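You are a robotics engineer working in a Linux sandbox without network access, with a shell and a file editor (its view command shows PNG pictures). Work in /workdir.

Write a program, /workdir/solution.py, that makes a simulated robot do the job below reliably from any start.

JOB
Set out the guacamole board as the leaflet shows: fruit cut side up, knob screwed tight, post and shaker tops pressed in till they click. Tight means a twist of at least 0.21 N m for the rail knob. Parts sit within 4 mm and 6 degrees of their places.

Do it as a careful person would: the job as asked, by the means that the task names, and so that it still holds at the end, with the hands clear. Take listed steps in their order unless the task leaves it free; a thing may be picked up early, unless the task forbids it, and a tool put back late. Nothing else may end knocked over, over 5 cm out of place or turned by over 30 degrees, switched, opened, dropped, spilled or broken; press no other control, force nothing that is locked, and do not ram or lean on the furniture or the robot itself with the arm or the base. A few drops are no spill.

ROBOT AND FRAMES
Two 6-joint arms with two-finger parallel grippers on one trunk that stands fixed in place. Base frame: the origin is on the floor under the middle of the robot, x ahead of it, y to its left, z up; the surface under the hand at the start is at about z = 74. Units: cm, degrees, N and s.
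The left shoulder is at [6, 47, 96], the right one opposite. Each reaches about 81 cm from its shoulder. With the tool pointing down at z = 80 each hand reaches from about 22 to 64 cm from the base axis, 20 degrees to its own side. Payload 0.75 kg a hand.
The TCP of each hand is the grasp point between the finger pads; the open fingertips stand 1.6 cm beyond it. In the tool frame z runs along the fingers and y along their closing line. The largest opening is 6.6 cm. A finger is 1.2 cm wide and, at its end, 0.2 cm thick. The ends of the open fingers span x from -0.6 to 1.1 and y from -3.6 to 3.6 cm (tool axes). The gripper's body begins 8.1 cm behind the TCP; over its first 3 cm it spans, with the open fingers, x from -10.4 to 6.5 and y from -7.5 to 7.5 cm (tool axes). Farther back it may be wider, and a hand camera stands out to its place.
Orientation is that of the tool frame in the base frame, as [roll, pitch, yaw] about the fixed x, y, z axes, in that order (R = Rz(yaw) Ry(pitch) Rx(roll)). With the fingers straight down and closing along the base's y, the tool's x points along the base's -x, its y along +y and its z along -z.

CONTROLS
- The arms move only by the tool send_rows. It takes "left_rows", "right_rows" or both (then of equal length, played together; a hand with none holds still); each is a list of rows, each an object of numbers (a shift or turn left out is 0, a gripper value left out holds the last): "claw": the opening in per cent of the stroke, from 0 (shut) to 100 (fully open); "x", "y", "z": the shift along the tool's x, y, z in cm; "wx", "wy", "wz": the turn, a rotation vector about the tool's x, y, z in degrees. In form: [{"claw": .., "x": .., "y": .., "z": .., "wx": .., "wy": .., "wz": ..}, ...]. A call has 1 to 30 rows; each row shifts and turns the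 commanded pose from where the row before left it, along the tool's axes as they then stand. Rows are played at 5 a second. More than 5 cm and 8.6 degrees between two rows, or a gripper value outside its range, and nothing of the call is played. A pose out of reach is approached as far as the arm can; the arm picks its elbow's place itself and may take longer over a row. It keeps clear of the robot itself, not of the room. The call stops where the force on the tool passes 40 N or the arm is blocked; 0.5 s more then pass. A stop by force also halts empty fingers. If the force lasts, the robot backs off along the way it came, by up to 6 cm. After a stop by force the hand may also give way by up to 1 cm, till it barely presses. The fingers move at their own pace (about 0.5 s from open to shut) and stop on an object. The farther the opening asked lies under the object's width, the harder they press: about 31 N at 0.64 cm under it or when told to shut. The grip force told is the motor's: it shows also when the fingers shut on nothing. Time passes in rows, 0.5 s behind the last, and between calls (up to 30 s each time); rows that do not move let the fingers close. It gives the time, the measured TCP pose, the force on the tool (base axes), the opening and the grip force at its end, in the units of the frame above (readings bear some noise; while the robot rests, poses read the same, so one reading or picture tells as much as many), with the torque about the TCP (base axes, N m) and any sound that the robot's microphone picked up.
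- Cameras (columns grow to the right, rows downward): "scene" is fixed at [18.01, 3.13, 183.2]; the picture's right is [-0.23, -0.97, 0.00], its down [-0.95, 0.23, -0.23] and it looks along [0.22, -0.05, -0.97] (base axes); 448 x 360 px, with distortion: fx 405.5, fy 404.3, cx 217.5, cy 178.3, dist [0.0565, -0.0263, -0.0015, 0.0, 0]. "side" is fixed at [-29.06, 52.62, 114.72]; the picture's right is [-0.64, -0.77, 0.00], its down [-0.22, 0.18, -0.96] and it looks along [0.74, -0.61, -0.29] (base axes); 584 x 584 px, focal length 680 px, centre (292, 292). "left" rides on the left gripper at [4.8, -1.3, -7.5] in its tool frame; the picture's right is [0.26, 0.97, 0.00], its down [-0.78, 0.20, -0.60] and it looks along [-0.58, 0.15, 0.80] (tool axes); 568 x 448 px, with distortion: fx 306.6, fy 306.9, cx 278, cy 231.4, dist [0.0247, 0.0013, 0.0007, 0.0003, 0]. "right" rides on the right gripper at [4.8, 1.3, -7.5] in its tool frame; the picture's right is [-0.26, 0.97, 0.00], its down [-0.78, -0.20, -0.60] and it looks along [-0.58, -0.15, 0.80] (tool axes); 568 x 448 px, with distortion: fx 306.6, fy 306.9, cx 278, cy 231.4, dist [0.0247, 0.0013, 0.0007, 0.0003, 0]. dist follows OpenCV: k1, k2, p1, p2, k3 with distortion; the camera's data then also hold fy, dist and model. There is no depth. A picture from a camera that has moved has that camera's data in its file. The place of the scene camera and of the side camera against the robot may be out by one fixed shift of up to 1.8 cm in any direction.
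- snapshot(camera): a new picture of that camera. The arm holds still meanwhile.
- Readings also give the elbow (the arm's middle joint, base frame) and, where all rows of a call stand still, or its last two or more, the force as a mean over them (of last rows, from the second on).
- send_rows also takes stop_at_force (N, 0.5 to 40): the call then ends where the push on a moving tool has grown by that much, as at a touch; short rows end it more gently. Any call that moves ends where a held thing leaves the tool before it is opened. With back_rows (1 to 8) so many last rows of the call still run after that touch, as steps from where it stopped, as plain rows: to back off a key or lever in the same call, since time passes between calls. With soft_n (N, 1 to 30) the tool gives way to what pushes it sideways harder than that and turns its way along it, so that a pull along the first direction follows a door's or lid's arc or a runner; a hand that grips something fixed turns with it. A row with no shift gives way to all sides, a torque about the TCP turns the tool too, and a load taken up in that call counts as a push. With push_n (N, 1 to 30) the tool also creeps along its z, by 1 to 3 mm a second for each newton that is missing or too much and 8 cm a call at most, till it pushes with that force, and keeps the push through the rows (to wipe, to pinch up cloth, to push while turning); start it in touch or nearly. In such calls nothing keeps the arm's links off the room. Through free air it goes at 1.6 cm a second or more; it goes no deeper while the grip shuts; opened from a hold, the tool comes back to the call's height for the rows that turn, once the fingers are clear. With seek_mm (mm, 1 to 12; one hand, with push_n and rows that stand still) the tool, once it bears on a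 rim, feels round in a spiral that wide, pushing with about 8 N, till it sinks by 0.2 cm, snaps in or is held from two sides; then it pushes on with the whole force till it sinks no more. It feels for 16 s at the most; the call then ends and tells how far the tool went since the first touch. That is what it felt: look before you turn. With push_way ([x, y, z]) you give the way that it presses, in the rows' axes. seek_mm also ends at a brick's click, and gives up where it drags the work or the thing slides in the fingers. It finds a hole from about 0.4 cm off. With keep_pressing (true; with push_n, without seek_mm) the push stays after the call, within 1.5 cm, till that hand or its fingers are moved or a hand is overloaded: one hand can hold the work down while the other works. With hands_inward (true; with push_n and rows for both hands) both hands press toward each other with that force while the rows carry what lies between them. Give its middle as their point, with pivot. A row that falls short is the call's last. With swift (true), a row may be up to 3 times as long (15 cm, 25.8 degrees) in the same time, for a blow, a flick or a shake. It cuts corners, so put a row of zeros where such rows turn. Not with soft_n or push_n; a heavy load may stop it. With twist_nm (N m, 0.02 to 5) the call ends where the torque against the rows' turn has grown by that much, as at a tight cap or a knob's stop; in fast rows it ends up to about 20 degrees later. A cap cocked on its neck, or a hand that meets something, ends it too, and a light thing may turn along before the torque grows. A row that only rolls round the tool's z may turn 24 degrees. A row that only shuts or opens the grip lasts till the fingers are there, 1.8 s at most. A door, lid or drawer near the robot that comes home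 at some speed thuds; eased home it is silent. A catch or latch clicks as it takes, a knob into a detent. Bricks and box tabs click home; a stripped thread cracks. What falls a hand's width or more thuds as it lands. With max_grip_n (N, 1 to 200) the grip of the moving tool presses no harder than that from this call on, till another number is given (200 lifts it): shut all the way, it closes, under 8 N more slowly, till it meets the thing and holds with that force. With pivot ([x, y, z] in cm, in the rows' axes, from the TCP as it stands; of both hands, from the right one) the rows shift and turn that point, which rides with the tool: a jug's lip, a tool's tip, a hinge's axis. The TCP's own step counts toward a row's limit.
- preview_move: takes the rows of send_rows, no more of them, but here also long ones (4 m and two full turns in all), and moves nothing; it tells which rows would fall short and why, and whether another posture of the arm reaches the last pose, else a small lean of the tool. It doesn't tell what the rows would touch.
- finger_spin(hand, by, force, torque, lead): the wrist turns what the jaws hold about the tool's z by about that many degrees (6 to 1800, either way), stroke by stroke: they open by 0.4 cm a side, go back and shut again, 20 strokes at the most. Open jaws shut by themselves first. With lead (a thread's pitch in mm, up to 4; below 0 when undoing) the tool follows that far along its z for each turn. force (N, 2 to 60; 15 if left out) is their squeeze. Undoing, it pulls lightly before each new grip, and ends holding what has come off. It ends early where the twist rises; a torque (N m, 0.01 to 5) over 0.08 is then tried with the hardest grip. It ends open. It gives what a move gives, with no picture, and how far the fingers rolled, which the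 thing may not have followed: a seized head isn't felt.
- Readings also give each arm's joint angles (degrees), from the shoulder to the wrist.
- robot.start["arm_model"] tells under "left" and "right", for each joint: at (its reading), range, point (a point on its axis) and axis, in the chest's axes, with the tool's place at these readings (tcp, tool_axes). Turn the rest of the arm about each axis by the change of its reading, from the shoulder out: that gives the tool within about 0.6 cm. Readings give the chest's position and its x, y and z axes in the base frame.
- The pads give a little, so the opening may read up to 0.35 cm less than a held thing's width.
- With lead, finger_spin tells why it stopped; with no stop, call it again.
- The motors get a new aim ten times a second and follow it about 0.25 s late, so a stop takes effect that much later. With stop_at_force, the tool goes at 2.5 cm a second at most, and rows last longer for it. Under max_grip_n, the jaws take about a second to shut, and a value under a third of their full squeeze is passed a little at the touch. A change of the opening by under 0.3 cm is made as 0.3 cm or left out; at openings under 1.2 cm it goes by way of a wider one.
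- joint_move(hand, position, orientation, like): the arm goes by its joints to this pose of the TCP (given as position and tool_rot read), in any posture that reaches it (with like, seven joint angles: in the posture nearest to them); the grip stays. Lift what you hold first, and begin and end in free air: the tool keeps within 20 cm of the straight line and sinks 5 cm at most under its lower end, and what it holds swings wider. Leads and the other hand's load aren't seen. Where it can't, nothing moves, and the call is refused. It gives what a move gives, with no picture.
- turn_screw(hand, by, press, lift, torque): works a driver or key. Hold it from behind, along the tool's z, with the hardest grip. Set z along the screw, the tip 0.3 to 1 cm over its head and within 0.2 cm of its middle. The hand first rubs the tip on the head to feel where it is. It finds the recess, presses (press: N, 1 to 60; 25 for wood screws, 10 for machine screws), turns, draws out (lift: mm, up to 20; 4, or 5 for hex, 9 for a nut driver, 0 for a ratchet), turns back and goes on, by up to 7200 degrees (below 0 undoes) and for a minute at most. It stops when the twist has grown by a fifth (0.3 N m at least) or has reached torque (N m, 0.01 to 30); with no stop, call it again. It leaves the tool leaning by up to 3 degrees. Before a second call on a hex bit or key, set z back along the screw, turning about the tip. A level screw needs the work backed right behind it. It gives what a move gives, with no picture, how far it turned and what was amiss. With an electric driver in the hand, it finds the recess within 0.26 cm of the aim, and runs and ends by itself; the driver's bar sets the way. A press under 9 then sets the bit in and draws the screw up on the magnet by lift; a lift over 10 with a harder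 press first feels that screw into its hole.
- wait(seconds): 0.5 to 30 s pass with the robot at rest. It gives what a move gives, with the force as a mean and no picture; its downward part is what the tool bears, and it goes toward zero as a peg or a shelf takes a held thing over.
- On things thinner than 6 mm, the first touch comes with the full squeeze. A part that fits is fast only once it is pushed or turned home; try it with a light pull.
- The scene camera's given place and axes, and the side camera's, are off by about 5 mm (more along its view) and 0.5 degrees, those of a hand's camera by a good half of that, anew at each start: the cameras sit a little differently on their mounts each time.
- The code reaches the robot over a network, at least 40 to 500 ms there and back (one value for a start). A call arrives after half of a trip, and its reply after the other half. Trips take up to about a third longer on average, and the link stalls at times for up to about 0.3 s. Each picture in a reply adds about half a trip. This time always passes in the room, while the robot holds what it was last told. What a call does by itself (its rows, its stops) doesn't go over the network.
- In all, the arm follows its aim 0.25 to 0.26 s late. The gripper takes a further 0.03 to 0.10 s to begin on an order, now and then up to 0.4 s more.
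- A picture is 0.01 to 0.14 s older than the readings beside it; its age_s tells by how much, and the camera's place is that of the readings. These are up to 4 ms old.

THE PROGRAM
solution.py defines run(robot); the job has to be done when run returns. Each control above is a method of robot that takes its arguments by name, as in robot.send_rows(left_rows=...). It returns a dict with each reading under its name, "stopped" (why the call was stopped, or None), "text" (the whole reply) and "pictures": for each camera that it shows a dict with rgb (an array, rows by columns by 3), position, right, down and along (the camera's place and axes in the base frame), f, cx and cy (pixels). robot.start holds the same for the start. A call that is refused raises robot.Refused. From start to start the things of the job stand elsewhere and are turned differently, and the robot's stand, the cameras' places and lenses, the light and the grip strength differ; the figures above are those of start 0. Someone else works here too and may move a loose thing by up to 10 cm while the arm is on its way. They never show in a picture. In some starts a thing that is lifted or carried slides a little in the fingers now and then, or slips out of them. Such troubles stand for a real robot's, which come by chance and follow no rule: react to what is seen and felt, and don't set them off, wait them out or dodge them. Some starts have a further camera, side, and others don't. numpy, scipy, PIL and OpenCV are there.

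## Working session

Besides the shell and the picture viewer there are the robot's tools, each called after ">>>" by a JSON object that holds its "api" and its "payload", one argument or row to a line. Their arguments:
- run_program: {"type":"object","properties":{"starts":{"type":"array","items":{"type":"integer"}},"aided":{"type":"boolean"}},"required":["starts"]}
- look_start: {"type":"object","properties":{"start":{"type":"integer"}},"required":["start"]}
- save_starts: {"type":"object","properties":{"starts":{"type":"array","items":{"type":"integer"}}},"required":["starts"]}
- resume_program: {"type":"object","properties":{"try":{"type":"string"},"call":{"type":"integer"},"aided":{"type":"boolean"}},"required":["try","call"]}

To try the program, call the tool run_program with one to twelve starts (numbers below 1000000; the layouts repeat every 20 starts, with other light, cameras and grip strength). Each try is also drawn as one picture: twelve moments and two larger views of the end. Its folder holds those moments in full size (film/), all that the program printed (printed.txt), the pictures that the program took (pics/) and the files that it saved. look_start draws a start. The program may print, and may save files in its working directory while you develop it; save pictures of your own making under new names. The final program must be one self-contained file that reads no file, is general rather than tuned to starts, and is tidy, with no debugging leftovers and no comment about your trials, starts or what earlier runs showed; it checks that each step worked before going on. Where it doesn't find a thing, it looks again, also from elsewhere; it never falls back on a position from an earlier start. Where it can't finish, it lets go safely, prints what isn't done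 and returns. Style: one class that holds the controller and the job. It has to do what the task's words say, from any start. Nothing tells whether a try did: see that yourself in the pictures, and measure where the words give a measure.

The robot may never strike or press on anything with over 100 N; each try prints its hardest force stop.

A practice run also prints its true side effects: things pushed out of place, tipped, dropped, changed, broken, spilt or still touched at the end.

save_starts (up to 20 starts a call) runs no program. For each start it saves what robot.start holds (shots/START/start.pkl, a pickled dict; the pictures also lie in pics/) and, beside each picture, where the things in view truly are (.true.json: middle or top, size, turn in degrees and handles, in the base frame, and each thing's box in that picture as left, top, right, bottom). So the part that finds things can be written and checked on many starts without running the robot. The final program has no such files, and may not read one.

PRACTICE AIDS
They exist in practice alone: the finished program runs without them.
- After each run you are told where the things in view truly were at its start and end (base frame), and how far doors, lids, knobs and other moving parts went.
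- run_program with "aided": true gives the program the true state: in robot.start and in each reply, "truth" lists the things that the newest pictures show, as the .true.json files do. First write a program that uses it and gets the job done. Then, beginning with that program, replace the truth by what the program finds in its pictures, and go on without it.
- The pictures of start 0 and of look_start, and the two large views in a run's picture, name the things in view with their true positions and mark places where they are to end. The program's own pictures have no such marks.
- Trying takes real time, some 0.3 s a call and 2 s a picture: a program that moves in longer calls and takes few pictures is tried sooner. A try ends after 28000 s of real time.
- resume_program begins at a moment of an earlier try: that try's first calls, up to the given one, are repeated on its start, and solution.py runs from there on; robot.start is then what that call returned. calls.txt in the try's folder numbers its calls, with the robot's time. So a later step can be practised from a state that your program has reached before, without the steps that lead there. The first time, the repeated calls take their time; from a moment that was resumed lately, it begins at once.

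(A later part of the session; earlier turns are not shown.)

```bash
cd /workdir && wc -l src/*.py && cat src/b_shape.py
```

```text
   136 src/a_geo.py
   253 src/b_shape.py
   139 src/c_vis.py
   401 src/d_ctl.py
    99 src/dev.py
   317 src/e_see.py
    87 src/f_plan.py
   179 src/g_hand.py
   246 src/h_job.py
  1857 total
# ---------------------------------------------------------------- shapes of the parts

def circle(radius=1., centre=(0, 0), count=36):
    angles = np.arange(count) * 2 * np.pi / count
    return centre + radius * np.c_[np.cos(angles), np.sin(angles)]


def oblong(half_x=1., half_y=1., centre=(0, 0), corner=0.):
    angles = np.radians(np.linspace(0, 90, 7) if corner else [45])
    return centre + np.vstack([
        np.multiply(signs, (half_x - corner, half_y - corner))
        + corner * np.c_[np.cos(angles + k * np.pi / 2), np.sin(angles + k * np.pi / 2)]
        for k, signs in enumerate(((1, 1), (-1, 1), (-1, -1), (1, -1)))])


def egg(half_x, half_y, centre=(0, 0), taper=.23, fullness=.1):
    """An avocado's outline, with the pointed end toward +y."""
    x, y = circle(count=48).T
    return centre + np.c_[half_x * x * (1 - taper * y + fullness * y * y), half_y * y]


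def spread(starts, ends, spacing):
    """Points spread evenly along segments, with each one's direction and segment number."""
    counts = np.maximum(1, np.round(norm(ends - starts, axis=1) / spacing)).astype(int)
    which = np.repeat(np.arange(len(starts)), counts)
    share = np.concatenate([(np.arange(n) + .5) / n for n in counts])[:, None]
    return starts[which] + share * (ends - starts)[which], unit(ends - starts)[which], which


def piece(section, *profile, at=(0, 0)):
    """A convex section that is scaled by a profile of (scale, height) pairs."""
    scales, heights = np.array(profile, float).T
    sides = unit(np.roll(section, -1, 0) - section) @ np.array([[0, -1], [1, 0]])
    rings = np.array([np.c_[at + s * section, np.full(len(section), z)] for s, z in profile])
    return Record(at=np.array(at), scales=scales, heights=heights, rings=rings, sides=sides,
                  extents=(sides * section).sum(1), round=np.ptp(norm(section, axis=1)) < 1e-6 and len(section) > 8)


def lip(radius, height, rounding=.14):
    """The end of a profile with a rounded upper edge."""
    return (radius - rounding, height - rounding) + circle(rounding, count=12)[:4]


def solid(*pieces, hollows=(), marks=(), spacing=.35, core=None, **facts):
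    """A part's model: its pieces and hollows, the lines marked on its top, and all edges that may show.

    Its core is some points inside it, at which a picture shows the part's colour from any side.
    """
    edges = []
    for p in pieces:
        onward = np.roll(p.rings, -1, 1)
        faces = unit(np.cross(onward[:-1] - p.rings[:-1], p.rings[1:] - p.rings[:-1]))
        lid = np.broadcast_to(UP, faces[:1].shape)
        stack = np.concatenate([-lid, faces, lid])
        for group in ((p.rings, onward, stack[:-1], stack[1:]),
                      (p.rings[:-1], p.rings[1:], faces, np.roll(faces, 1, 1))):
            starts, ends, one, other = (g.reshape(-1, 3) for g in group)
            points, ways, which = spread(starts, ends, spacing)
            edges.append(np.stack([points, ways, one[which], other[which]]))
    height = max(p.heights[-1] for p in pieces)
    for mark in marks:
        ring = np.c_[mark, np.full(len(mark), height)]
        points, ways, _ = spread(ring, np.roll(ring, -1, 0), min(spacing, .45))
        edges.append(np.stack([points, ways, UP + 0 * ways, UP + 0 * ways]))
    points, ways, one, other = np.concatenate(edges, 1)
    corners = np.vstack([p.rings[:, ::1 + len(p.sides) // 18].reshape(-1, 3) for p in pieces])
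    if core is None:
        core = .6 * corners[::1 + len(corners) // 17] + .24 * height * UP
    return Record(pieces=pieces, hollows=hollows, points=points, ways=ways, one=one, other=other,
                  height=height, corners=corners, core=core,
                  sharp=((one * other).sum(1) < .8) | (one[:, 2] * other[:, 2] == 1),
                  radius=norm(corners[:, :2], axis=1).max(), **facts)


def piece_distance(p, points):
    flat, z = points[..., :2] - p.at, points[..., 2]
    scale = np.interp(z, p.heights, p.scales)
    if p.round:
        aside = np.hypot(flat[..., 0], flat[..., 1]) - scale
    else:
        aside = (flat @ p.sides.T - scale[..., None] * p.extents).max(-1)
    above = np.maximum(z - p.heights[-1], p.heights[0] - z)
    return np.hypot(np.maximum(aside, 0), np.maximum(above, 0)) + np.minimum(np.maximum(aside, above), 0)


def distance(shape, points):
    """How far points (in the part's frame) lie outside the part; below zero inside."""
    outside = np.min([piece_distance(p, points) for p in shape.pieces], 0)
    return np.max([outside] + [-piece_distance(p, points) for p in shape.hollows], 0)


def outline(shape, pose, eye):
    """Points and directions of the edges that show from the eye."""
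    sight = unit(carry(inv(pose), eye) - shape.points)
    one, other = (sight * shape.one).sum(1) > 0, (sight * shape.other).sum(1) > 0
    shown = np.flatnonzero((one != other) | (shape.sharp & one))
    if len(shape.pieces) > 1:
        rays = shape.points[shown, None] + sight[shown, None] * np.geomspace(.08, 5, 14)[:, None]
        shown = shown[distance(shape, rays).min(1) > -.02]
    ways = np.where(shape.sharp[shown, None], shape.ways[shown],
                    unit(np.cross(shape.one[shown] + shape.other[shown], sight[shown])))
    return carry(pose, shape.points[shown]), ways @ pose[:3, :3].T


def holds(width, point, leans=range(-150, 151, 5), yaws=(0,), depth=.7, cant=0., cost=0.):
    """Ways to pinch a part at a point that lies some depth behind the fingertips, as tool poses in its frame."""
    return [Record(width=width, cost=cost,
                   pose=level(point, yaw) @ pose_of(turn=(cant, 0, 0)) @ tool_pose((0, 0, 0), 0, lean)
                   @ pose_of(depth * UP - FINGERTIP)) for lean in leans for yaw in yaws]


FINGERTIP = np.array([.3, 0., 1.55])
TABLE, TRAY_FLOOR, THICKNESS = 74., .5, 2.35
RAIL_X, RAIL_Z = 7.8, 2.2
CUP_Y = {'onion cup': 10.9, 'tomato cup': 4.7, 'cilantro cup': -4.7, 'chili cup': -10.9}
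POT_AT = {'salt pot': (-2.2, -10.), 'pepper pot': (-2.2, -15.)}
LIME_AT = ((-8.2, -8.8), (-8.2, -14.8))
AVOCADO_AT = ((-.8, 11.25), (-8., 11.25))
PESTLE_AT, MORTAR_AT = (1.6, -6.4), (-4.2, 0.)
FLAT_SPOTS = ((1.5, -1.5), (1.5, 1.5), (1.5, 4.8), (-8.8, 4.3), (-8.6, -3.8), (-4.8, 6.3))
FEET = -circle(3., count=3)
ROUND, SQUARE = circle(), oblong()

BOARD = solid(
    piece(oblong(11.48, 18, corner=1.6), (1, -2.2), (1, 0)), spacing=1.,
    marks=[circle(2.3, (RAIL_X, y)) for y in CUP_Y.values()] + [oblong(.55, 2.6, (4.1, y)) for y in CUP_Y.values()]
    + [oblong(.83, .83, (RAIL_X, 0)), circle(1.47, PESTLE_AT, 28)]
    + [circle(1.77, at) for at in POT_AT.values()] + [circle(2.16, at) for at in LIME_AT]
    + [circle(1, MORTAR_AT + foot, 24) for foot in FEET] + [egg(2.2, 3.3, at) for at in AVOCADO_AT])
RAIL = solid(piece(oblong(2.9, 14, corner=1.2), (1, 0), (1, 1.2)), spacing=.5, period=180, mass=.08,
             marks=[circle(2.27, (0, y)) for y in CUP_Y.values()] + [oblong(.85, .85)],
             hollows=[piece(ROUND, (2.27, -9), (2.27, 9), at=(0, y)) for y in CUP_Y.values()])
POST = solid(piece(SQUARE, (.7, 0), (.8, .1), (.8, 1)), piece(SQUARE, (1.21, 1), (1.21, 3.2)),
             piece(SQUARE, (.8, 3.2), (.8, 4.2), (.65, 4.37)),
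             piece(circle(count=16), (.39, 4.37), (.39, 5.62), (.3, 5.72)),
             core=np.c_[circle(.12, count=8), (5.1, 5.45) * 4], spacing=.25, period=90, mass=.02)
KNOB = solid(piece(ROUND, (1.26, 0), (1.26, .3), (.7, .6)), piece(ROUND, (.7, .6), (.7, 2.05)),
             piece(ROUND, (1.5, 2.05), (1.5, 3.4), (1.23, 3.7)), spacing=.25, period=0, mass=.05)
CUP = solid(piece(ROUND, (2., 0), (2.17, .17), *lip(2.17, 5.2)), marks=[circle(1.95)], period=0, mass=.06)
MORTAR = solid(piece(circle(count=60), (2.38, 1.26), (4.26, 2.33), (5.02, 3.91), (5.35, 5.66), (5.21, 5.88)),
               *[piece(circle(count=16), (.63, 0), (.8, .25), (.8, 1.1), (.8, 2.1), at=foot) for foot in FEET],
               marks=[circle(4.42, count=60)], spacing=.45, period=120, mass=.4)
PESTLE = solid(piece(ROUND, (.8, 0), (1.25, .3), (1.42, .7), (.92, 6.5), (.8, 6.8), (.4, 7)),
               period=0, mass=.07)
POT = solid(piece(ROUND, (1.58, 0), (1.68, .1), (1.71, 4.2)), marks=[circle(1.42)], period=0, mass=.04)
TOP = solid(piece(ROUND, (1.35, 0), (1.35, .7)), piece(ROUND, (1.73, .7), (1.75, 1.6), (1.52, 2)), period=0, mass=.02)
LIME = solid(piece(ROUND, (1.1, 0), (1.8, .65), (2.23, 1.45), *lip(2.47, 2.78)), marks=[circle(2.08)],
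             period=0, mass=.04)
AVOCADO = solid(piece(egg(2.52, 3.88, taper=.27, fullness=.12), (.42, 0), (.72, .65), (.9, 1.45), (1, 2.7)),
                marks=[circle(1.58, (0, -1), 28)], spacing=.45, period=360, mass=.07)
TRAY = solid(piece(oblong(15.5, 11.5, corner=1.5), (1, 0), (1, 1.1)), marks=[oblong(15, 11, corner=1)],
             hollows=[piece(oblong(14.9, 10.9), (1, TRAY_FLOOR), (1, 30))], spacing=1.2, period=180)
LEAFLET = solid(piece(oblong(.15, 21.1), (1, 0), (1, 29.8)), spacing=1.5, period=360)

# How each part may be held, and with how many newtons.
HOLDS = {
    RAIL: (31, holds(5.1, (0, 0, .95), range(0, 41, 5), depth=.4) + holds(5.8, (0, 0, .95), range(0, 46, 5), (90,), .4)
           + [hold for y in (7.84, -7.84) for hold in holds(1.9, (0, y, .95), range(0, 61, 5), depth=.4, cost=2)]),
    POST: (31, holds(2.4, (0, 0, 2.5)) + holds(.75, (0, 0, 5.3), range(-120, 121, 10), range(0, 90, 15), .5, cost=4)
           + holds(3., (0, 0, 2.), range(-150, 151, 10), (45,), cost=8)),
    KNOB: (31, holds(2.9, (0, 0, 3.))),
    CUP: (31, holds(4.3, (0, 0, 4.65), range(-40, 41, 5)) + holds(4.3, (0, 0, 4.65), cost=1)),
    MORTAR: (31, [hold for turn in range(10, 61, 10) for side in (1, -1)      # with one foot in the camera's view
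                  for hold in holds(1.1, rot((0, 0, turn * side)) @ (0, 4.65 * side, 5), range(25, 46, 5),
                                    (turn * side,), 1.4, -14 * side)]),
    PESTLE: (31, holds(2., (0, 0, 5.6), depth=1.)),
    POT: (31, holds(3.3, (0, 0, 3.4), depth=1.)),
    TOP: (31, holds(3.45, (0, 0, 1.6), depth=.6)),
    LIME: (4, holds(5., (0, 0, 2.6), depth=1.2)),
    AVOCADO: (4, holds(5.2, (0, -.8, 2.6), yaws=(90, -90), depth=1.3))}

# Cuts through a finger: z, least and most x, and its inner and outer y from the fingertip's face.
FINGER = np.array([[1.55, -.16, .82, 0, .26], [-2, -1.43, 1.54, .36, 1.78], [-3, -1.8, 1.75, .46, 2.25],
                   [-4.4, -2.3, 2., .6, 3.5], [-6, -2.8, 2.3, .75, 3.6]])
CAMERA_MOUNT = {'left': pose_of((4.82, -1.27, -7.5), (-31.13, -24., 72.4)),
                'right': pose_of((4.82, 1.27, -7.5), (-25.66, -33.4, 100.78))}


def grasps_of(shape):
    """A part's holds from all sides that look alike: tables of tool poses in its frame, of widths and of costs."""
    sides = [level((0, 0, 0), yaw) for yaw in range(0, 360, shape.period or 10)]
    return [np.array([[value(hold, side) for side in sides] for hold in HOLDS[shape][1]])
            for value in (lambda hold, side: side @ hold.pose, lambda hold, _: hold.width, lambda hold, _: hold.cost)]


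def finger_cuts(width):
    """The corners of both fingers' cuts in the tool frame: finger, cut, corner, xyz."""
    return np.array([[[(x, sign * (width / 2 + y), z) for x in xs for y in ys]
                      for z, xs, ys in ((c[0], c[1:3], c[3:]) for c in FINGER)] for sign in (1, -1)])


def hand_points(width):
    """Points all over the hand in the tool frame, fingers first."""
    cuts = finger_cuts(width)
    fingers = spread(cuts[:, :-1].reshape(-1, 3), cuts[:, 1:].reshape(-1, 3), .8)[0]
    return np.vstack([cuts[:, 0].reshape(-1, 3), fingers, grid((-3.2, 3.2), span(7.6, 1.9), (-7.7, -11)),
                      grid((-10.8, -7, 6.9), span(3.2, 1.6), (-7.7, -11)), grid((5.2,), span(2.6, 1.3), (-6.3,)),
                      grid((-4, 4), (-4, 0, 4), (-15, -19, -23))])


def finger_edges(width):
    lines = np.array([[(.811, .014, 1.54), (-.153, .014, 1.54)], [(-.153, .014, 1.54), (-2.136, .561, -4)],
                      [(.811, .252, 1.54), (1.538, 1.773, -2)]]) + (0, width / 2, 0)
    lines = np.vstack([lines, lines * (1, -1, 1)])
    return spread(lines[:, 0], lines[:, 1], .15)[:2]


# The things on the table, each with its lightness and two hues.
THINGS = (('leaflet', LEAFLET, None), ('tray', TRAY, None), ('tray', TRAY, None), ('rail', RAIL, None),
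          ('mortar', MORTAR, (-.42, .04, .04)), ('onion cup', CUP, (-.05, .33, 0)),
          ('tomato cup', CUP, (-.36, .85, .53)), ('cilantro cup', CUP, (-.42, -.3, .35)),
          ('lime', LIME, (.39, -.06, .42)), ('lime', LIME, (.39, -.06, .42)),
          ('avocado', AVOCADO, (.16, .04, .5)), ('avocado', AVOCADO, (.16, .04, .5)),
          ('chili cup', CUP, (-.28, .36, .95)), ('knob', KNOB, (.15, .25, .72)),
          ('pestle', PESTLE, (-.54, .06, .08)), ('pepper pot', POT, (-.6, .1, .13)),
          ('salt pot', POT, (.47, .05, .06)), ('shaker top', TOP, (.3, .04, .05)),
          ('shaker top', TOP, (.3, .04, .05)), ('post', POST, (-.25, .32, .75)))

# The leaflet's steps: the part, what it builds on, its place on the board, and how far above that it meets a rim.
STEPS = (('post', None, (RAIL_X, 0, -1), [1]),
         ('rail', 'post', (RAIL_X, 0, RAIL_Z), [2.5, 1.15]),
         ('knob', 'rail', (RAIL_X, 0, 4.15), [.4]),
         *[(name, 'knob', (RAIL_X, y, 0), [RAIL_Z + RAIL.height]) for name, y in CUP_Y.items()],
         ('mortar', None, (*MORTAR_AT, -1), [.9]),
         ('pestle', None, (*PESTLE_AT, -1), [.9]),
         *[(name, None, (*at, -1), [1]) for name, at in POT_AT.items()],
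         *[('shaker top', name, (*at, 2.5), [.7]) for name, at in POT_AT.items()],
         *[('lime', None, (*at, -1), [.1]) for at in LIME_AT],
         *[('avocado', None, (*at, -1), [.1]) for at in AVOCADO_AT])


def stances(shape, fallen=False):
    """The ways a thing may stand, or lie, on a surface at the origin."""
    if shape in (LEAFLET, TRAY):
        return [level((0, 0, 0), yaw) @ pose_of(turn=(0, 30 * (shape is LEAFLET), 0)) for yaw in span(15, 2.5)]
    if shape is RAIL:
        return [level((0, 0, 0), yaw) for yaw in span(90, 3) if (abs(yaw) > 15) == fallen]
    if not fallen:
        return [level((0, 0, 0), yaw) for yaw in np.arange(0, shape.period or 1, 15)]
    if shape.height < 1.5 * shape.radius:
        return [pose @ pose_of(shape.height * UP, (0, 180, 0)) for pose in stances(shape)]
    lying = [pose_of(turn=(0, tilt, 0)) @ level(-shape.core.mean(0) * UP, roll)
             for tilt in (90, 72) for roll in np.arange(0, shape.period or 1, 45)]
    return [level((0, 0, -lowest(shape, pose)), yaw) @ pose for pose in lying for yaw in range(0, 360, 20)]


def lowest(shape, pose):
    return carry(pose, shape.corners)[:, 2].min()


def middle_of(shape, pose):
    return carry(pose, (0, 0, shape.height / 2))
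```

```bash
cd /workdir && cat src/g_hand.py
```

```text
    # ------------------------------------------------------------ picking and placing

    def swing(self, arm, start, goal, pace):
        """Poses from start to goal along which the joints turn evenly, while a held thing stays as level as it can."""
        first, last = joints_of(arm.side, start), joints_of(arm.side, goal)
        rough = [chain(arm.side, joints)[0] for joints in np.linspace(first, last, 5)]
        turns = np.r_[(last - first) / 1.5, [4 * norm(difference(*pair)[3:]) for pair in zip(rough, rough[1:])]]
        count = int(max(norm(goal[:3, 3] - start[:3, 3]) / pace, abs(turns).max() / 8)) + 2
        speeds = np.minimum(1, np.minimum(np.arange(count) + 1, np.arange(count)[::-1] + 1) / 2)
        shares, paths = (np.cumsum(speeds) / speeds.sum())[:, None], []
        for righting, timing in product((1, .5, 0) if arm.held else (0,), (1, 2.5, .4)):
            path = []
            for share, joints in zip(shares, first + (last - first) * shares**np.r_[1, 1, 1, [timing] * 3]):
                pose = chain(arm.side, joints)[0]
                up = pose[:3, :3] @ unit((1 - share) * start[2, :3] + share * goal[2, :3])
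                turn = righting * np.degrees(np.arccos(min(up[2], 1))) * unit(np.cross(up, UP))
                path.append(twist(np.r_[0, 0, 0, turn], carry(pose, -HAND * UP)) @ pose)
            paths.append(np.array(path))
            if self.leeway(arm, paths[-1]).min() > min(2, self.leeway(arm, start), self.leeway(arm, goal)) - 3:
                break
        return paths[-1]

    def travel(self, arm, goal, width=None):
        """Takes the hand up, over all that stands in the way, and down to the goal."""
        start, points, pace = self.tool(arm), hand_points(self.width(arm) if width is None else STROKE), 4.5
        if arm.held:
            points, pace = np.vstack([points, carry(arm.grip, arm.held.shape.points)]), 3
        path = self.swing(arm, start, goal, pace)
        poses = np.array([start] + self.line(start, *path, pace=1.5))
        clear = (poses[:, 2, 3] + self.intrusion(self.relief(arm.held), poses, points)[:, -1]).max() + 1.3
        clear += 4 * arm.held.shape.mass if arm.held else 0
        path[:, 2, 3] = np.maximum(np.linspace(start[2, 3], goal[2, 3], len(path)), clear)
        rise = self.line(start, shifted(start, (clear - start[2, 3]) * UP), pace=pace) if clear > start[2, 3] else []
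        fall = self.line(path[-1], goal, pace=pace) if clear > goal[2, 3] else []
        note(' travel', arm.side, goal[:3, 3], 'clear', clear, 'rows', len(rise), len(path), len(fall), 'leeway', self.leeway(arm, path).min())  #DBG
        if arm.held: note('   tilt on the way', max(tilt_of(p @ arm.grip) for p in path))  #DBG
        if not self.follow(arm, rise + list(path) + fall, width):
            raise InterruptedError('the arm was stopped on its way')

    def jaws(self, arm, width, **options):
        self.send(arm, [arm.command], [width], **options)

    def pick(self, thing, leg):
        """Grips a thing as planned, checking its place on the way down."""
        arm, planned = leg.arm, thing.pose
        self.park(self.arms[arm is self.left])
        self.travel(arm, shifted(planned @ leg.grasp, 4.5 * UP), self.opening(leg.width))
        for above in (True, False):
            if not self.refind(thing, [self.look(arm)]):
                raise InterruptedError(f'the {thing.name} is not seen where it was')
            if norm(difference(thing.pose, planned) / (1, 1, 1, 15, 15, 15)) > 1.2:
                raise InterruptedError(f'the {thing.name} stands otherwise than planned')
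            goal = thing.pose @ leg.grasp
            note('  pick miss', difference(goal, self.tool(arm)))  #DBG
            if above:
                self.move(arm, shifted(goal, 3 * UP), goal, pace=2)
            elif norm(difference(goal, self.tool(arm))[:3]) > .15:
                self.move(arm, self.steer(arm, FINGERTIP, carry(goal, FINGERTIP) - carry(self.tool(arm), FINGERTIP)))
        self.jaws(arm, 0, max_grip_n=HOLDS[thing.shape][0])
        note('  closed', self.width(arm), self.reading[arm.side + '_grip_force'], difference(goal, self.tool(arm)))  #DBG
        if not -.8 < self.width(arm) - leg.width < .6:
            self.jaws(arm, self.opening(leg.width))
            raise InterruptedError(f'the fingers missed the {thing.name}')
        arm.held, arm.grip, arm.pinch = thing, inv(self.tool(arm)) @ thing.pose, leg.width
        arm.grip[1, 3] -= (arm.grip @ leg.grasp)[1, 3]
        arm.origin, arm.picked_at = thing.pose, self.tool(arm)

    def rise(self, arm, height, pace=2):
        self.move(arm, shifted(self.tool(arm), height * UP), pace=pace)

    def let_go(self, arm):
        arm.held = None
        self.jaws(arm, self.opening(arm.pinch) - .3)
        self.rise(arm, 4.5)

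    def check_room(self, arm, pose):
        """Gives up if the hand, as it now holds its thing, has no room to bring that into a pose."""
        tool = pose @ inv(arm.grip)
        depth = self.intrusion(self.relief(arm.held), tool[None], hand_points(self.width(arm)))[0, 0]
        if depth > 1.2 or self.leeway(arm, tool) < -12:
            note('   no room', depth, self.leeway(arm, tool))  #DBG
            raise InterruptedError(f'the {arm.held.name} has turned too far in the fingers')

    def line_up(self, arm, target, entry, within=.08, in_rail=False):
        """Brings the held thing over a target (in the board's frame), looking till it is there."""
        thing = arm.held
        above = shifted(self.board() @ target, (max(entry, .6) + 1.3) * UP) @ inv(arm.grip)
        if norm(difference(above, self.tool(arm))[:2]) > 2:
            self.check_room(arm, self.board() @ target)
            self.travel(arm, above)
        for _ in range(4):
            view = self.look(arm)
            goal = self.board() @ shifted(target, self.hole_shift(thing, view) if in_rail else 0)
            miss = difference(shifted(goal, (entry + 1) * UP), thing.pose)
            miss[5] *= thing.shape.period > 0
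            note('  line up', miss)  #DBG
            size = max(abs(miss[:3] / (.5, .5, .7)).max(), norm(miss[3:]) / 2)
            if size > 3:
                self.check_room(arm, goal)
            if size > 1 and not self.move(arm, twist(miss, thing.pose[:3, 3]) @ self.tool(arm), pace=1):
                raise InterruptedError('the arm was stopped over the place')
            if size < 1.45:
                break
        self.settle(arm, arm.grip[:3, 3], goal[:3, 3] + .9 * entry * UP, within)

    @staticmethod
    def can_press(arm):
        """Whether the held thing bears a push, and is gripped near enough to its middle to pass one on."""
        return arm.held.shape not in (CUP, LIME, AVOCADO) and norm(inv(arm.grip)[:2, 3]) < 6.5

    def feel_in(self, arm):
        down = -self.tool(arm)[2, :3]
        self.call('send_rows', **{arm.side + '_rows': [{'x': 0}] * 2}, push_n=9, seek_mm=4, push_way=down.tolist())
        self.rest(arm)
        self.check_hold(arm)
        self.doubt[:3, :3] += np.diag([.05, .05, .1])**2

    def press_home(self, arm):
        """Presses down ever harder till the catch is heard to take."""
        for force in (24, 30, 34):
            if not self.catch.clicked:
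                self.press(arm, force)

    def seat(self, arm, target, aside):
        """One try, aimed a little aside, at getting the held thing into its place; if it fails, that is lifted off."""
        thing = arm.held
        ahead = [entry for entry in thing.entries[:-1] if not self.sits(thing, .5, entry - .3, 15)]
        for entry in ahead + thing.entries[-1:]:
            self.line_up(arm, shifted(target, aside), entry)
            foot, floor = arm.grip[:3, 3], (self.board() @ target)[2, 3]
            self.lower(arm, foot, floor + max(entry - .7, -.25))
            note('  entered', difference(inv(self.board()) @ thing.pose, target))  #DBG
            stuck = thing.pose[2, 3] > floor + max(entry - .35, .25)
            if stuck:
                break
        if stuck and self.can_press(arm):
            if entry == thing.entries[-1]:
                self.feel_in(arm)
        elif thing.pose[2, 3] < floor + max(entry - .25, .6):
            self.lower(arm, foot, floor - .25)
        note('  down', difference(inv(self.board()) @ thing.pose, target))  #DBG
        self.look(arm)
        note('  seen', difference(inv(self.board()) @ thing.pose, target)); note_truth(self, thing)  #DBG
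        if thing.clicked or self.sits(thing, .5, np.clip(.6 * entry, .35, .55), 11 if thing is self.rail else 8):
            return True
        self.rise(arm, floor + entry + 1 - thing.pose[2, 3], 1)
        return False

    def seat_cup(self, arm, target, aside):
        """The same for a cup, which goes down in stages since the rail tips under it, and draws the rail straight."""
        cup, rim = arm.held, arm.held.entries[0]
        for height, lag in ((rim - .7, .4), (rim - 1.9, .65), (.25, rim)):
            if self.sits(cup, 1.3, height + .4, 15):
                continue
            goal = (self.board() @ target)[:3, 3] + height * UP
            if height > rim - 1:
                self.line_up(arm, shifted(target, aside), rim, in_rail=True)
                self.lower(arm, arm.grip[:3, 3], goal[2])
            else:
                self.move(arm, shifted(self.tool(arm), goal - cup.pose[:3, 3]), pace=1)
            note('  stage', height, difference(inv(self.board()) @ cup.pose, target))  #DBG
            if cup.pose[2, 3] > goal[2] + lag:
                self.look(arm); note_truth(self, cup); note_truth(self, self.rail)  #DBG
                self.rise(arm, goal[2] - height + rim + 1.2 - cup.pose[2, 3], 1)
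                return False
        for limit in (.15, .22, .3):
            off = self.hole_shift(cup, self.look(arm))[0]
            note('  square', off, difference(inv(self.board()) @ cup.pose, target)); note_truth(self, cup)  #DBG
            if abs(off) < limit:
                break
            self.move(arm, self.steer(arm, arm.grip[:3, 3], -np.clip(off, -.4, .4) * self.board()[:3, 0]))
        self.lower(arm, arm.grip[:3, 3], (self.board() @ target)[2, 3] - .2)
        return True

    def set_down(self, arm, target):
        self.line_up(arm, target, .4, .15)
        self.lower(arm, arm.grip[:3, 3], (self.board() @ target)[2, 3] - .25)
        self.let_go(arm)
```

```bash
cd /workdir && cat src/h_job.py src/f_plan.py
```

```text
    # ------------------------------------------------------------ the job

    def sits(self, thing, aside=.35, above=.35, degrees=5):
        """Whether a thing is known to be in its place, within some limits."""
        if thing.pose is None:
            return False
        pose = inv(self.board() @ thing.place) @ thing.pose
        turn = abs(wrap(yaw_of(pose), thing.shape.period)) if thing.shape.period else 0
        return norm(pose[:2, 3]) < aside and pose[2, 3] < above and max(tilt_of(pose), turn) < degrees

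    def inspect(self, thing):
        """Measures a thing from two sides; if it is gone, it counts as lost."""
        if thing.pose is not None:
            if not self.refind(thing, self.look_round(thing, middle_of(thing.shape, thing.pose), 45, 20, 2)):
                thing.bad_sightings.append(thing.pose[:3, 3])
                self.lose(thing)

    def carry_leg(self, thing, leg):
        """Takes a thing to its place or to a stopover. True if it is seen to stand there."""
        arm, seated, seat = leg.arm, self.sits(thing), self.seat_cup if thing.shape is CUP else self.seat
        ahead = unit(-(leg.target @ leg.grasp)[:3, 0] * (1, 1, 0))      # the way in which the camera tells least
        self.pick(thing, leg)
        if not leg.final:
            self.set_down(arm, leg.target)
        elif seated or any(seat(arm, leg.target, aside * ahead) for aside in (0, 0, .22, -.22)):
            if thing in (self.catch, self.rail) and self.can_press(arm):
                self.press_home(arm)
            if thing is self.catch and not thing.clicked:
                thing.bad_grips.append(self.tool(arm))
            self.let_go(arm)
        else:
            raise InterruptedError(f'the {thing.name} did not go in')
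        seen = self.refind(thing, [self.look(arm)])
        note('  SET', thing.name, leg.final, seen, difference(inv(self.board()) @ thing.pose, leg.target)); note_truth(self, thing)  #DBG
        return seen and (self.sits(thing) or not leg.final)

    def back_out(self, arm):
        """Gets a hand clear after a mishap. What it holds goes back, as upright as there is room for, or else down."""
        for share in (0, 0, .5, 1):
            with suppress(InterruptedError):
                self.rise(arm, 3)
                if arm.held:
                    shape, slip = arm.held.shape, difference(arm.picked_at @ arm.grip, arm.origin)
                    pose = twist(share * slip * (0, 0, 0, 1, 1, 1), middle_of(shape, arm.origin)) @ arm.origin
                    pose = shifted(pose, (lowest(shape, arm.origin) - lowest(shape, pose)) * UP)
                    self.set_down(arm, inv(self.board()) @ pose)
                return
        if arm.held:
            self.rise(arm, self.intrusion(self.relief(arm.held), arm.held.pose[None], arm.held.shape.points)[0, 0], 1)
            self.let_go(arm)

    def bring(self, thing):
        """Brings a thing to its place, with new grips and new looks as needed. True once it is seen to sit there."""
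        for tries_left in range(8, -1, -1):
            if thing.pose is None and not self.hunt(thing):
                return False
            if self.sits(thing) and (thing.clicked or thing is not self.catch):
                return True
            if not tries_left or self.reading['time'] > PATIENCE:
                return False
            if thing.shape is MORTAR:
                self.find_feet(thing)
            if thing.pose is None:
                continue
            note_truth(self, thing); note('   believed', (inv(self.board()) @ thing.pose)[:3, 3], yaw_of(inv(self.board()) @ thing.pose), tilt_of(thing.pose))  #DBG
            leg = self.plan(thing)
            if leg is None:
                return False
            note('LEG', thing.name, leg.arm.side, leg.final, 'lean', np.degrees(np.arcsin(-leg.grasp[2, 0])), np.array(leg.costs))  #DBG
            planned = thing.pose @ leg.grasp
            try:
                if self.carry_leg(thing, leg):
                    continue
            except InterruptedError as trouble:
                print(f'Trying again: {trouble}.')
                note('TROUBLE', trouble)  #DBG
                carried = leg.arm.held
                thing.bad_grips.append(self.board() @ leg.target @ leg.grasp if carried else planned)
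                self.back_out(leg.arm)
                if carried:
                    self.doubt += .005 * FIRST_DOUBT
                    self.tour(leg.arm, VIEWPOINTS[:2])
            self.inspect(thing)
        return False

    def stroke_for(self, knob):
        """The arm and the tool poses (in the knob's frame) of the longest easy clockwise turn about the knob."""
        grasps, relief, strokes = grasps_of(KNOB)[0], self.relief(knob, self.post), []
        for arm in self.arms:
            costs = self.grasp_costs(arm, knob, knob.pose, relief)
            worst = costs
            for count in range(1, 13):
                worst = np.maximum(worst, np.roll(costs, count, 1))
                hold, side = np.unravel_index(worst.argmin(), worst.shape)
                strokes.append((worst.min() + 30 / count, arm, grasps[hold, side], 10 * count))
        return min(strokes, key=lambda stroke: stroke[0])[1:]

    def screw(self, knob):
        """Runs the knob down with a light grip, and tightens it with a firm one. True once it holds against that."""
        def turned(angle):
            return self.board() @ level((RAIL_X, 0, height), -angle) @ grasp

        def stroke(grip, step, limit):
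            """One turn, and back with open fingers. True if the knob resisted with the limit's twist."""
            angles = np.linspace(0, sweep_angle, int(sweep_angle / step) + 2)[1:31]
            self.jaws(arm, 0, max_grip_n=grip)
            if self.width(arm) < 2.3:
                self.jaws(arm, 5)
                return False
            self.follow(arm, [shifted(turned(angle), -.4 * UP) for angle in angles], twist_nm=limit)
            resisted = 'torque' in str(self.stopped) or self.reading[arm.side + '_torque'][2] > limit
            reached = -yaw_of(self.tool(arm) @ inv(turned(0)))
            note('   turned', grip, resisted, reached, difference(turned(reached), self.tool(arm))[:3], self.width(arm), self.reading[arm.side + '_torque'], self.reading[arm.side + '_contact_force'])  #DBG
            if resisted and limit == TIGHT:
                self.press_home(arm)
            self.jaws(arm, 5)
            self.follow(arm, [turned(angle) for angle in np.linspace(reached, 0, 3 + int(abs(reached) / 7.5))[1:]])
            return resisted

        height, seat, knob.pose = knob.place[2, 3], RAIL_Z + RAIL.height, self.board() @ knob.place
        arm, grasp, sweep_angle = self.stroke_for(knob)
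        note('STROKE', arm.side, sweep_angle, 'lean', np.degrees(np.arcsin(-grasp[2, 0])))  #DBG
        self.park(self.arms[arm is self.left])
        self.travel(arm, shifted(turned(0), 3 * UP), 5)
        self.move(arm, turned(0), pace=1.5)
        firm, held_firm = False, 0
        for count in range(45):
            view = self.look(arm)
            found = self.measure(knob, [view], self.board() @ level((RAIL_X, 0, height)), [.05, .05, .3, 1, 1, 1],
                                 (9, 6, 4, 3, 2, 2))
            knob.pose = found.pose
            height = np.clip(knob.pose[2, 3] - TABLE - THICKNESS, seat, knob.place[2, 3] + .15)
            note('  knob', found.quality, (inv(self.board()) @ knob.pose)[:3, 3]); note_truth(self, knob); trace_things(self, view)  #DBG
            if held_firm == 2 or found.quality < .2:
                break
            resisted = stroke(200, 3, TIGHT) if firm else stroke(16, 7.5, SNUG)
            held_firm = held_firm + 1 if firm and resisted else 0
            firm = resisted or count > 30
        self.rise(arm, 4.5)
        return held_firm == 2 and height < seat + .45

    def press_post(self):
        """Presses the post home again by the knob's top. True if it clicks, or if the rail is seen to lie low."""
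        relief, pose = self.relief(self.knob, self.post), self.board() @ level((RAIL_X, 0, RAIL_Z + RAIL.height))
        costs = {arm: self.grasp_costs(arm, self.knob, pose, relief) for arm in self.arms}
        arm = min(costs, key=lambda arm: costs[arm].min())
        tool = pose @ grasps_of(KNOB)[0].reshape(-1, 4, 4)[costs[arm].argmin()]
        tip = FINGERTIP + (np.clip(-4 * tool[2, 0], -.5, .5), 0, 0)
        self.park(self.arms[arm is self.left])
        self.travel(arm, shifted(tool, carry(pose, (KNOB.height + 1.5) * UP) - carry(tool, tip)), 0)
        self.look(arm)
        top = carry(self.board(), (RAIL_X, 0, RAIL_Z + RAIL.height + KNOB.height))
        self.settle(arm, tip, top, .2)
        self.lower(arm, tip, top[2] - .2)
        note('  on knob', carry(self.tool(arm), tip) - top, tool[2, 0])  #DBG
        self.press(arm, 26)
        if not self.post.clicked:
            self.press(arm, 32)
        note('  on knob', carry(self.tool(arm), tip) - top); self.look(arm); note_truth(self, self.rail)  #DBG
        self.rise(arm, 4.5)
        if not self.post.clicked:
            self.refind(self.rail, self.look_round(self.rail, pose[:3, 3], 40, 22, 2))
            self.post.clicked = self.sits(self.rail, above=.25)
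            note('  RAIL', difference(inv(self.board()) @ self.rail.pose, self.rail.place)); note_truth(self, self.rail)  #DBG
        return self.post.clicked

    def do_step(self, thing):
        """One step of the leaflet. True if it is seen, heard or felt to be done."""
        self.catch = thing if thing.shape is TOP else self.post
        if thing is self.post and self.knob.done:
            return self.press_post()
        self.glance()
        if thing is not self.knob:
            return self.bring(thing)
        for _ in range(2):
            if not self.bring(thing):
                break
            checkpoint(self, 'screw')  #DBG
            if self.screw(thing):
                return True
            self.inspect(thing)
        return False

    def attempt(self, thing):
        checkpoint(self, thing.name)  #DBG
        try:
            thing.done = self.do_step(thing)
        except InterruptedError as trouble:
            print(f'The {thing.name} has to wait: {trouble}.')
            note('WAIT', trouble)  #DBG
            thing.done = False
            for arm in self.arms:
                self.back_out(arm)
        note('DONE', thing.name, thing.done)  #DBG

    def work(self):
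        """Goes through the steps that are left; each waits for the one that it builds on.

        A cup that rubs on the rail may lever the post out of its catch, so that is pressed again after the cups.
        """
        left = [thing for thing in self.steps if not thing.done]
        last_cup = [thing for thing in left if thing.shape is CUP][-1:]
        for thing in left:
            if (thing.base is None or thing.base.done) and self.reading['time'] < PATIENCE:
                self.attempt(thing)
                if self.knob.done and (thing in last_cup or not self.post.clicked):
                    self.attempt(self.post)

    def review(self):
        """Looks the board over from both sides; a part that no longer sits in its place counts as not done."""
        views = []
        for y in (11, 4, -4, -11):
            views += self.look_round(None, carry(self.board(), (0, y, 3)), 55, 27, 2)
        views = [view for view in views if view.anchored]
        for thing in self.steps[::-1]:
            if thing.done and not any(other.done and other.base is thing for other in self.steps):
                limits = .36 if thing.shape is CUP else .45, .6, 8
                if not (self.refind(thing, views) and self.sits(thing, *limits)):
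                    note('REVIEW?', thing.name, difference(inv(self.board()) @ thing.pose, thing.place))  #DBG
                    self.inspect(thing)
                    thing.done = self.sits(thing, *limits)
                if thing.pose is not None: note('REVIEW', thing.name, thing.done, difference(inv(self.board()) @ thing.pose, thing.place)); note_truth(self, thing)  #DBG

    def run(self):
        try:
            if self.scene_pose is not None: self.survey = lambda: 0  #DBG
            self.survey()
            for _ in range(3):
                self.work()
                checkpoint(self, 'review')  #DBG
                self.review()
                if all(thing.done for thing in self.steps) or self.reading['time'] > PATIENCE:
                    break
        except InterruptedError as trouble:
            print(f'Giving up: {trouble}.')
        for arm in self.arms:
            with suppress(InterruptedError):
                if arm.held:
                    self.back_out(arm)
                self.park(arm)
        left = [thing.name for thing in self.steps if not thing.done]
        print('Not done: ' + ', '.join(left) + '.' if left else 'The board is set out.')


def run(robot):
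    Job(robot).run()
    # ------------------------------------------------------------ planning a carry

    def relief(self, *but):
        """A map of how high things reach, with one layer for each margin around them."""
        heights, patches = np.full((700, 500), TABLE, np.float32), []
        for shape, pose in self.bodies(*but):
            for rings in (carry(pose, p.rings) for p in shape.pieces):
                for low, high in zip(rings, rings[1:]):
                    cuts = np.linspace(low, high, 2 + int(norm(high[0] - low[0]) / 1.5))
                    patches += [(pair[:, 2].max(), shape, pair) for pair in map(np.vstack, zip(cuts, cuts[1:]))]
        for top, shape, points in sorted(patches, key=lambda patch: patch[0]):
            hull = cv2.convexHull(np.int32(np.round((points[:, :2] - MAP_CORNER) / CELL)))
            cv2.fillConvexPoly(heights, hull, TABLE + TRAY_FLOOR if shape is TRAY else top)
            if shape is TRAY:
                cv2.polylines(heights, [hull], True, top, 3)
        discs = [cv2.getStructuringElement(cv2.MORPH_ELLIPSE, (2 * round(m / CELL) - 1,) * 2) for m in MARGINS]
        return np.dstack([cv2.dilate(heights, disc) for disc in discs])

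    @staticmethod
    def intrusion(relief, poses, points):
        """How deep some points, carried by each of many poses, reach into each layer of the relief."""
        placed = np.float32(points @ poses[:, :3, :3].swapaxes(1, 2) + poses[:, None, :3, 3])
        return (sample(relief, (placed[..., :2] - np.float32(MAP_CORNER)) / CELL) - placed[..., 2:]).max(1)

    @staticmethod
    def opening(width):
        return min(STROKE, width + 1.4)

    def grasp_costs(self, arm, thing, pose, relief):
        """How awkward each hold of a part is, from each of the sides that look alike."""
        grasps, widths, costs = grasps_of(thing.shape)
        tools = pose @ grasps
        lifted = tools + 7 * np.outer((0, 0, 1, 0), (0, 0, 0, 1))
        leeway = np.minimum(self.leeway(arm, tools), self.leeway(arm, lifted) + 4)
        costs = costs + 1.5 * np.exp(-leeway.clip(0) / 7) + joints_of(arm.side, tools)[..., 3::2]**2 @ (8e-5, 3e-5)
        costs += 3 * (1 + tools[..., 2, 2])
        for tool in thing.bad_grips:
            costs += 6 * np.exp(-np.square((tools - tool) / (.5, .5, .5, 3)).sum((-2, -1)))
        costs[(leeway < 1) | (abs(tools[..., 2, 1]) > .35) | (tools[..., 2, 2] > -.3)] = NEVER
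        for width in set(widths.ravel()):
            some = (widths == width) & (costs < NEVER)
            if some.any():
                depths = self.intrusion(relief, tools[some], hand_points(self.opening(width)))
                costs[some] += np.clip(2 * depths, 0, 1) @ MARGIN_COSTS + NEVER * (depths[:, 0] > .8)
        return costs

    def stopovers(self, thing, relief):
        """Poses in which a thing may be set down for a new grip: on the board's flat parts, and where the rail lay."""
        spots = [carry(self.board(), (x, y, 0)) for x, y in FLAT_SPOTS if thing.shape.radius < 3]
        spots += [carry(self.rail_home, (0, y, 0)) for y in span(10, 5) if self.rail_home is not None]
        poses = []
        for spot in spots:
            spot[2] = self.ground(spot)
            options = stances(thing.shape)[::2 if thing.shape.period > 90 else 1]
            if tilt_of(thing.pose) > 45 and thing.shape.height > 1.5 * thing.shape.radius:
                options += stances(thing.shape, True)[:36:2]
            options = np.array([shifted(pose, spot) for pose in options])
            poses += list(options[self.intrusion(relief, options, thing.shape.corners)[:, 2] < .2])
        return poses

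    def plan(self, thing):
        """The first leg of the best way to bring a thing to its place, with as many new grips as that takes."""
        relief, poses, costs = self.relief(thing), [thing.pose, self.board() @ thing.place], []
        for more in ([], self.stopovers(thing, relief)):
            poses += more
            costs += [[self.grasp_costs(arm, thing, pose, relief) for arm in self.arms]
                      for pose in poses[len(costs):]]
            best = np.min(costs, -1)                     # pose, arm, hold
            best[1] *= 1.5
            legs = best[:, None] + best[None] + LEG_COST
            steps = legs.min((2, 3))
            onward = np.where(np.arange(len(poses)) == 1, 0, NEVER)
            for _ in range(4):
                onward = np.minimum(onward, (steps + onward).min(1))
            if onward[0] < 2 * LEG_COST:
                break
        note('plan', thing.name, onward[0], len(poses))  #DBG
        if onward[0] >= NEVER:
            return None
        to = (steps[0] + onward)[1:].argmin() + 1
        side, hold = np.unravel_index(legs[0, to].argmin(), best.shape[1:])
        grasps, widths, _ = grasps_of(thing.shape)
        grasp, last = (grasps[hold, costs[k][side][hold].argmin()] for k in (0, to))
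        return Record(arm=self.arms[side], grasp=grasp, width=widths[hold, 0], final=to == 1,
                      costs=(best[0, side, hold], best[to, side, hold]),  #DBG
                      target=inv(self.board()) @ poses[to] @ last @ inv(grasp))
```

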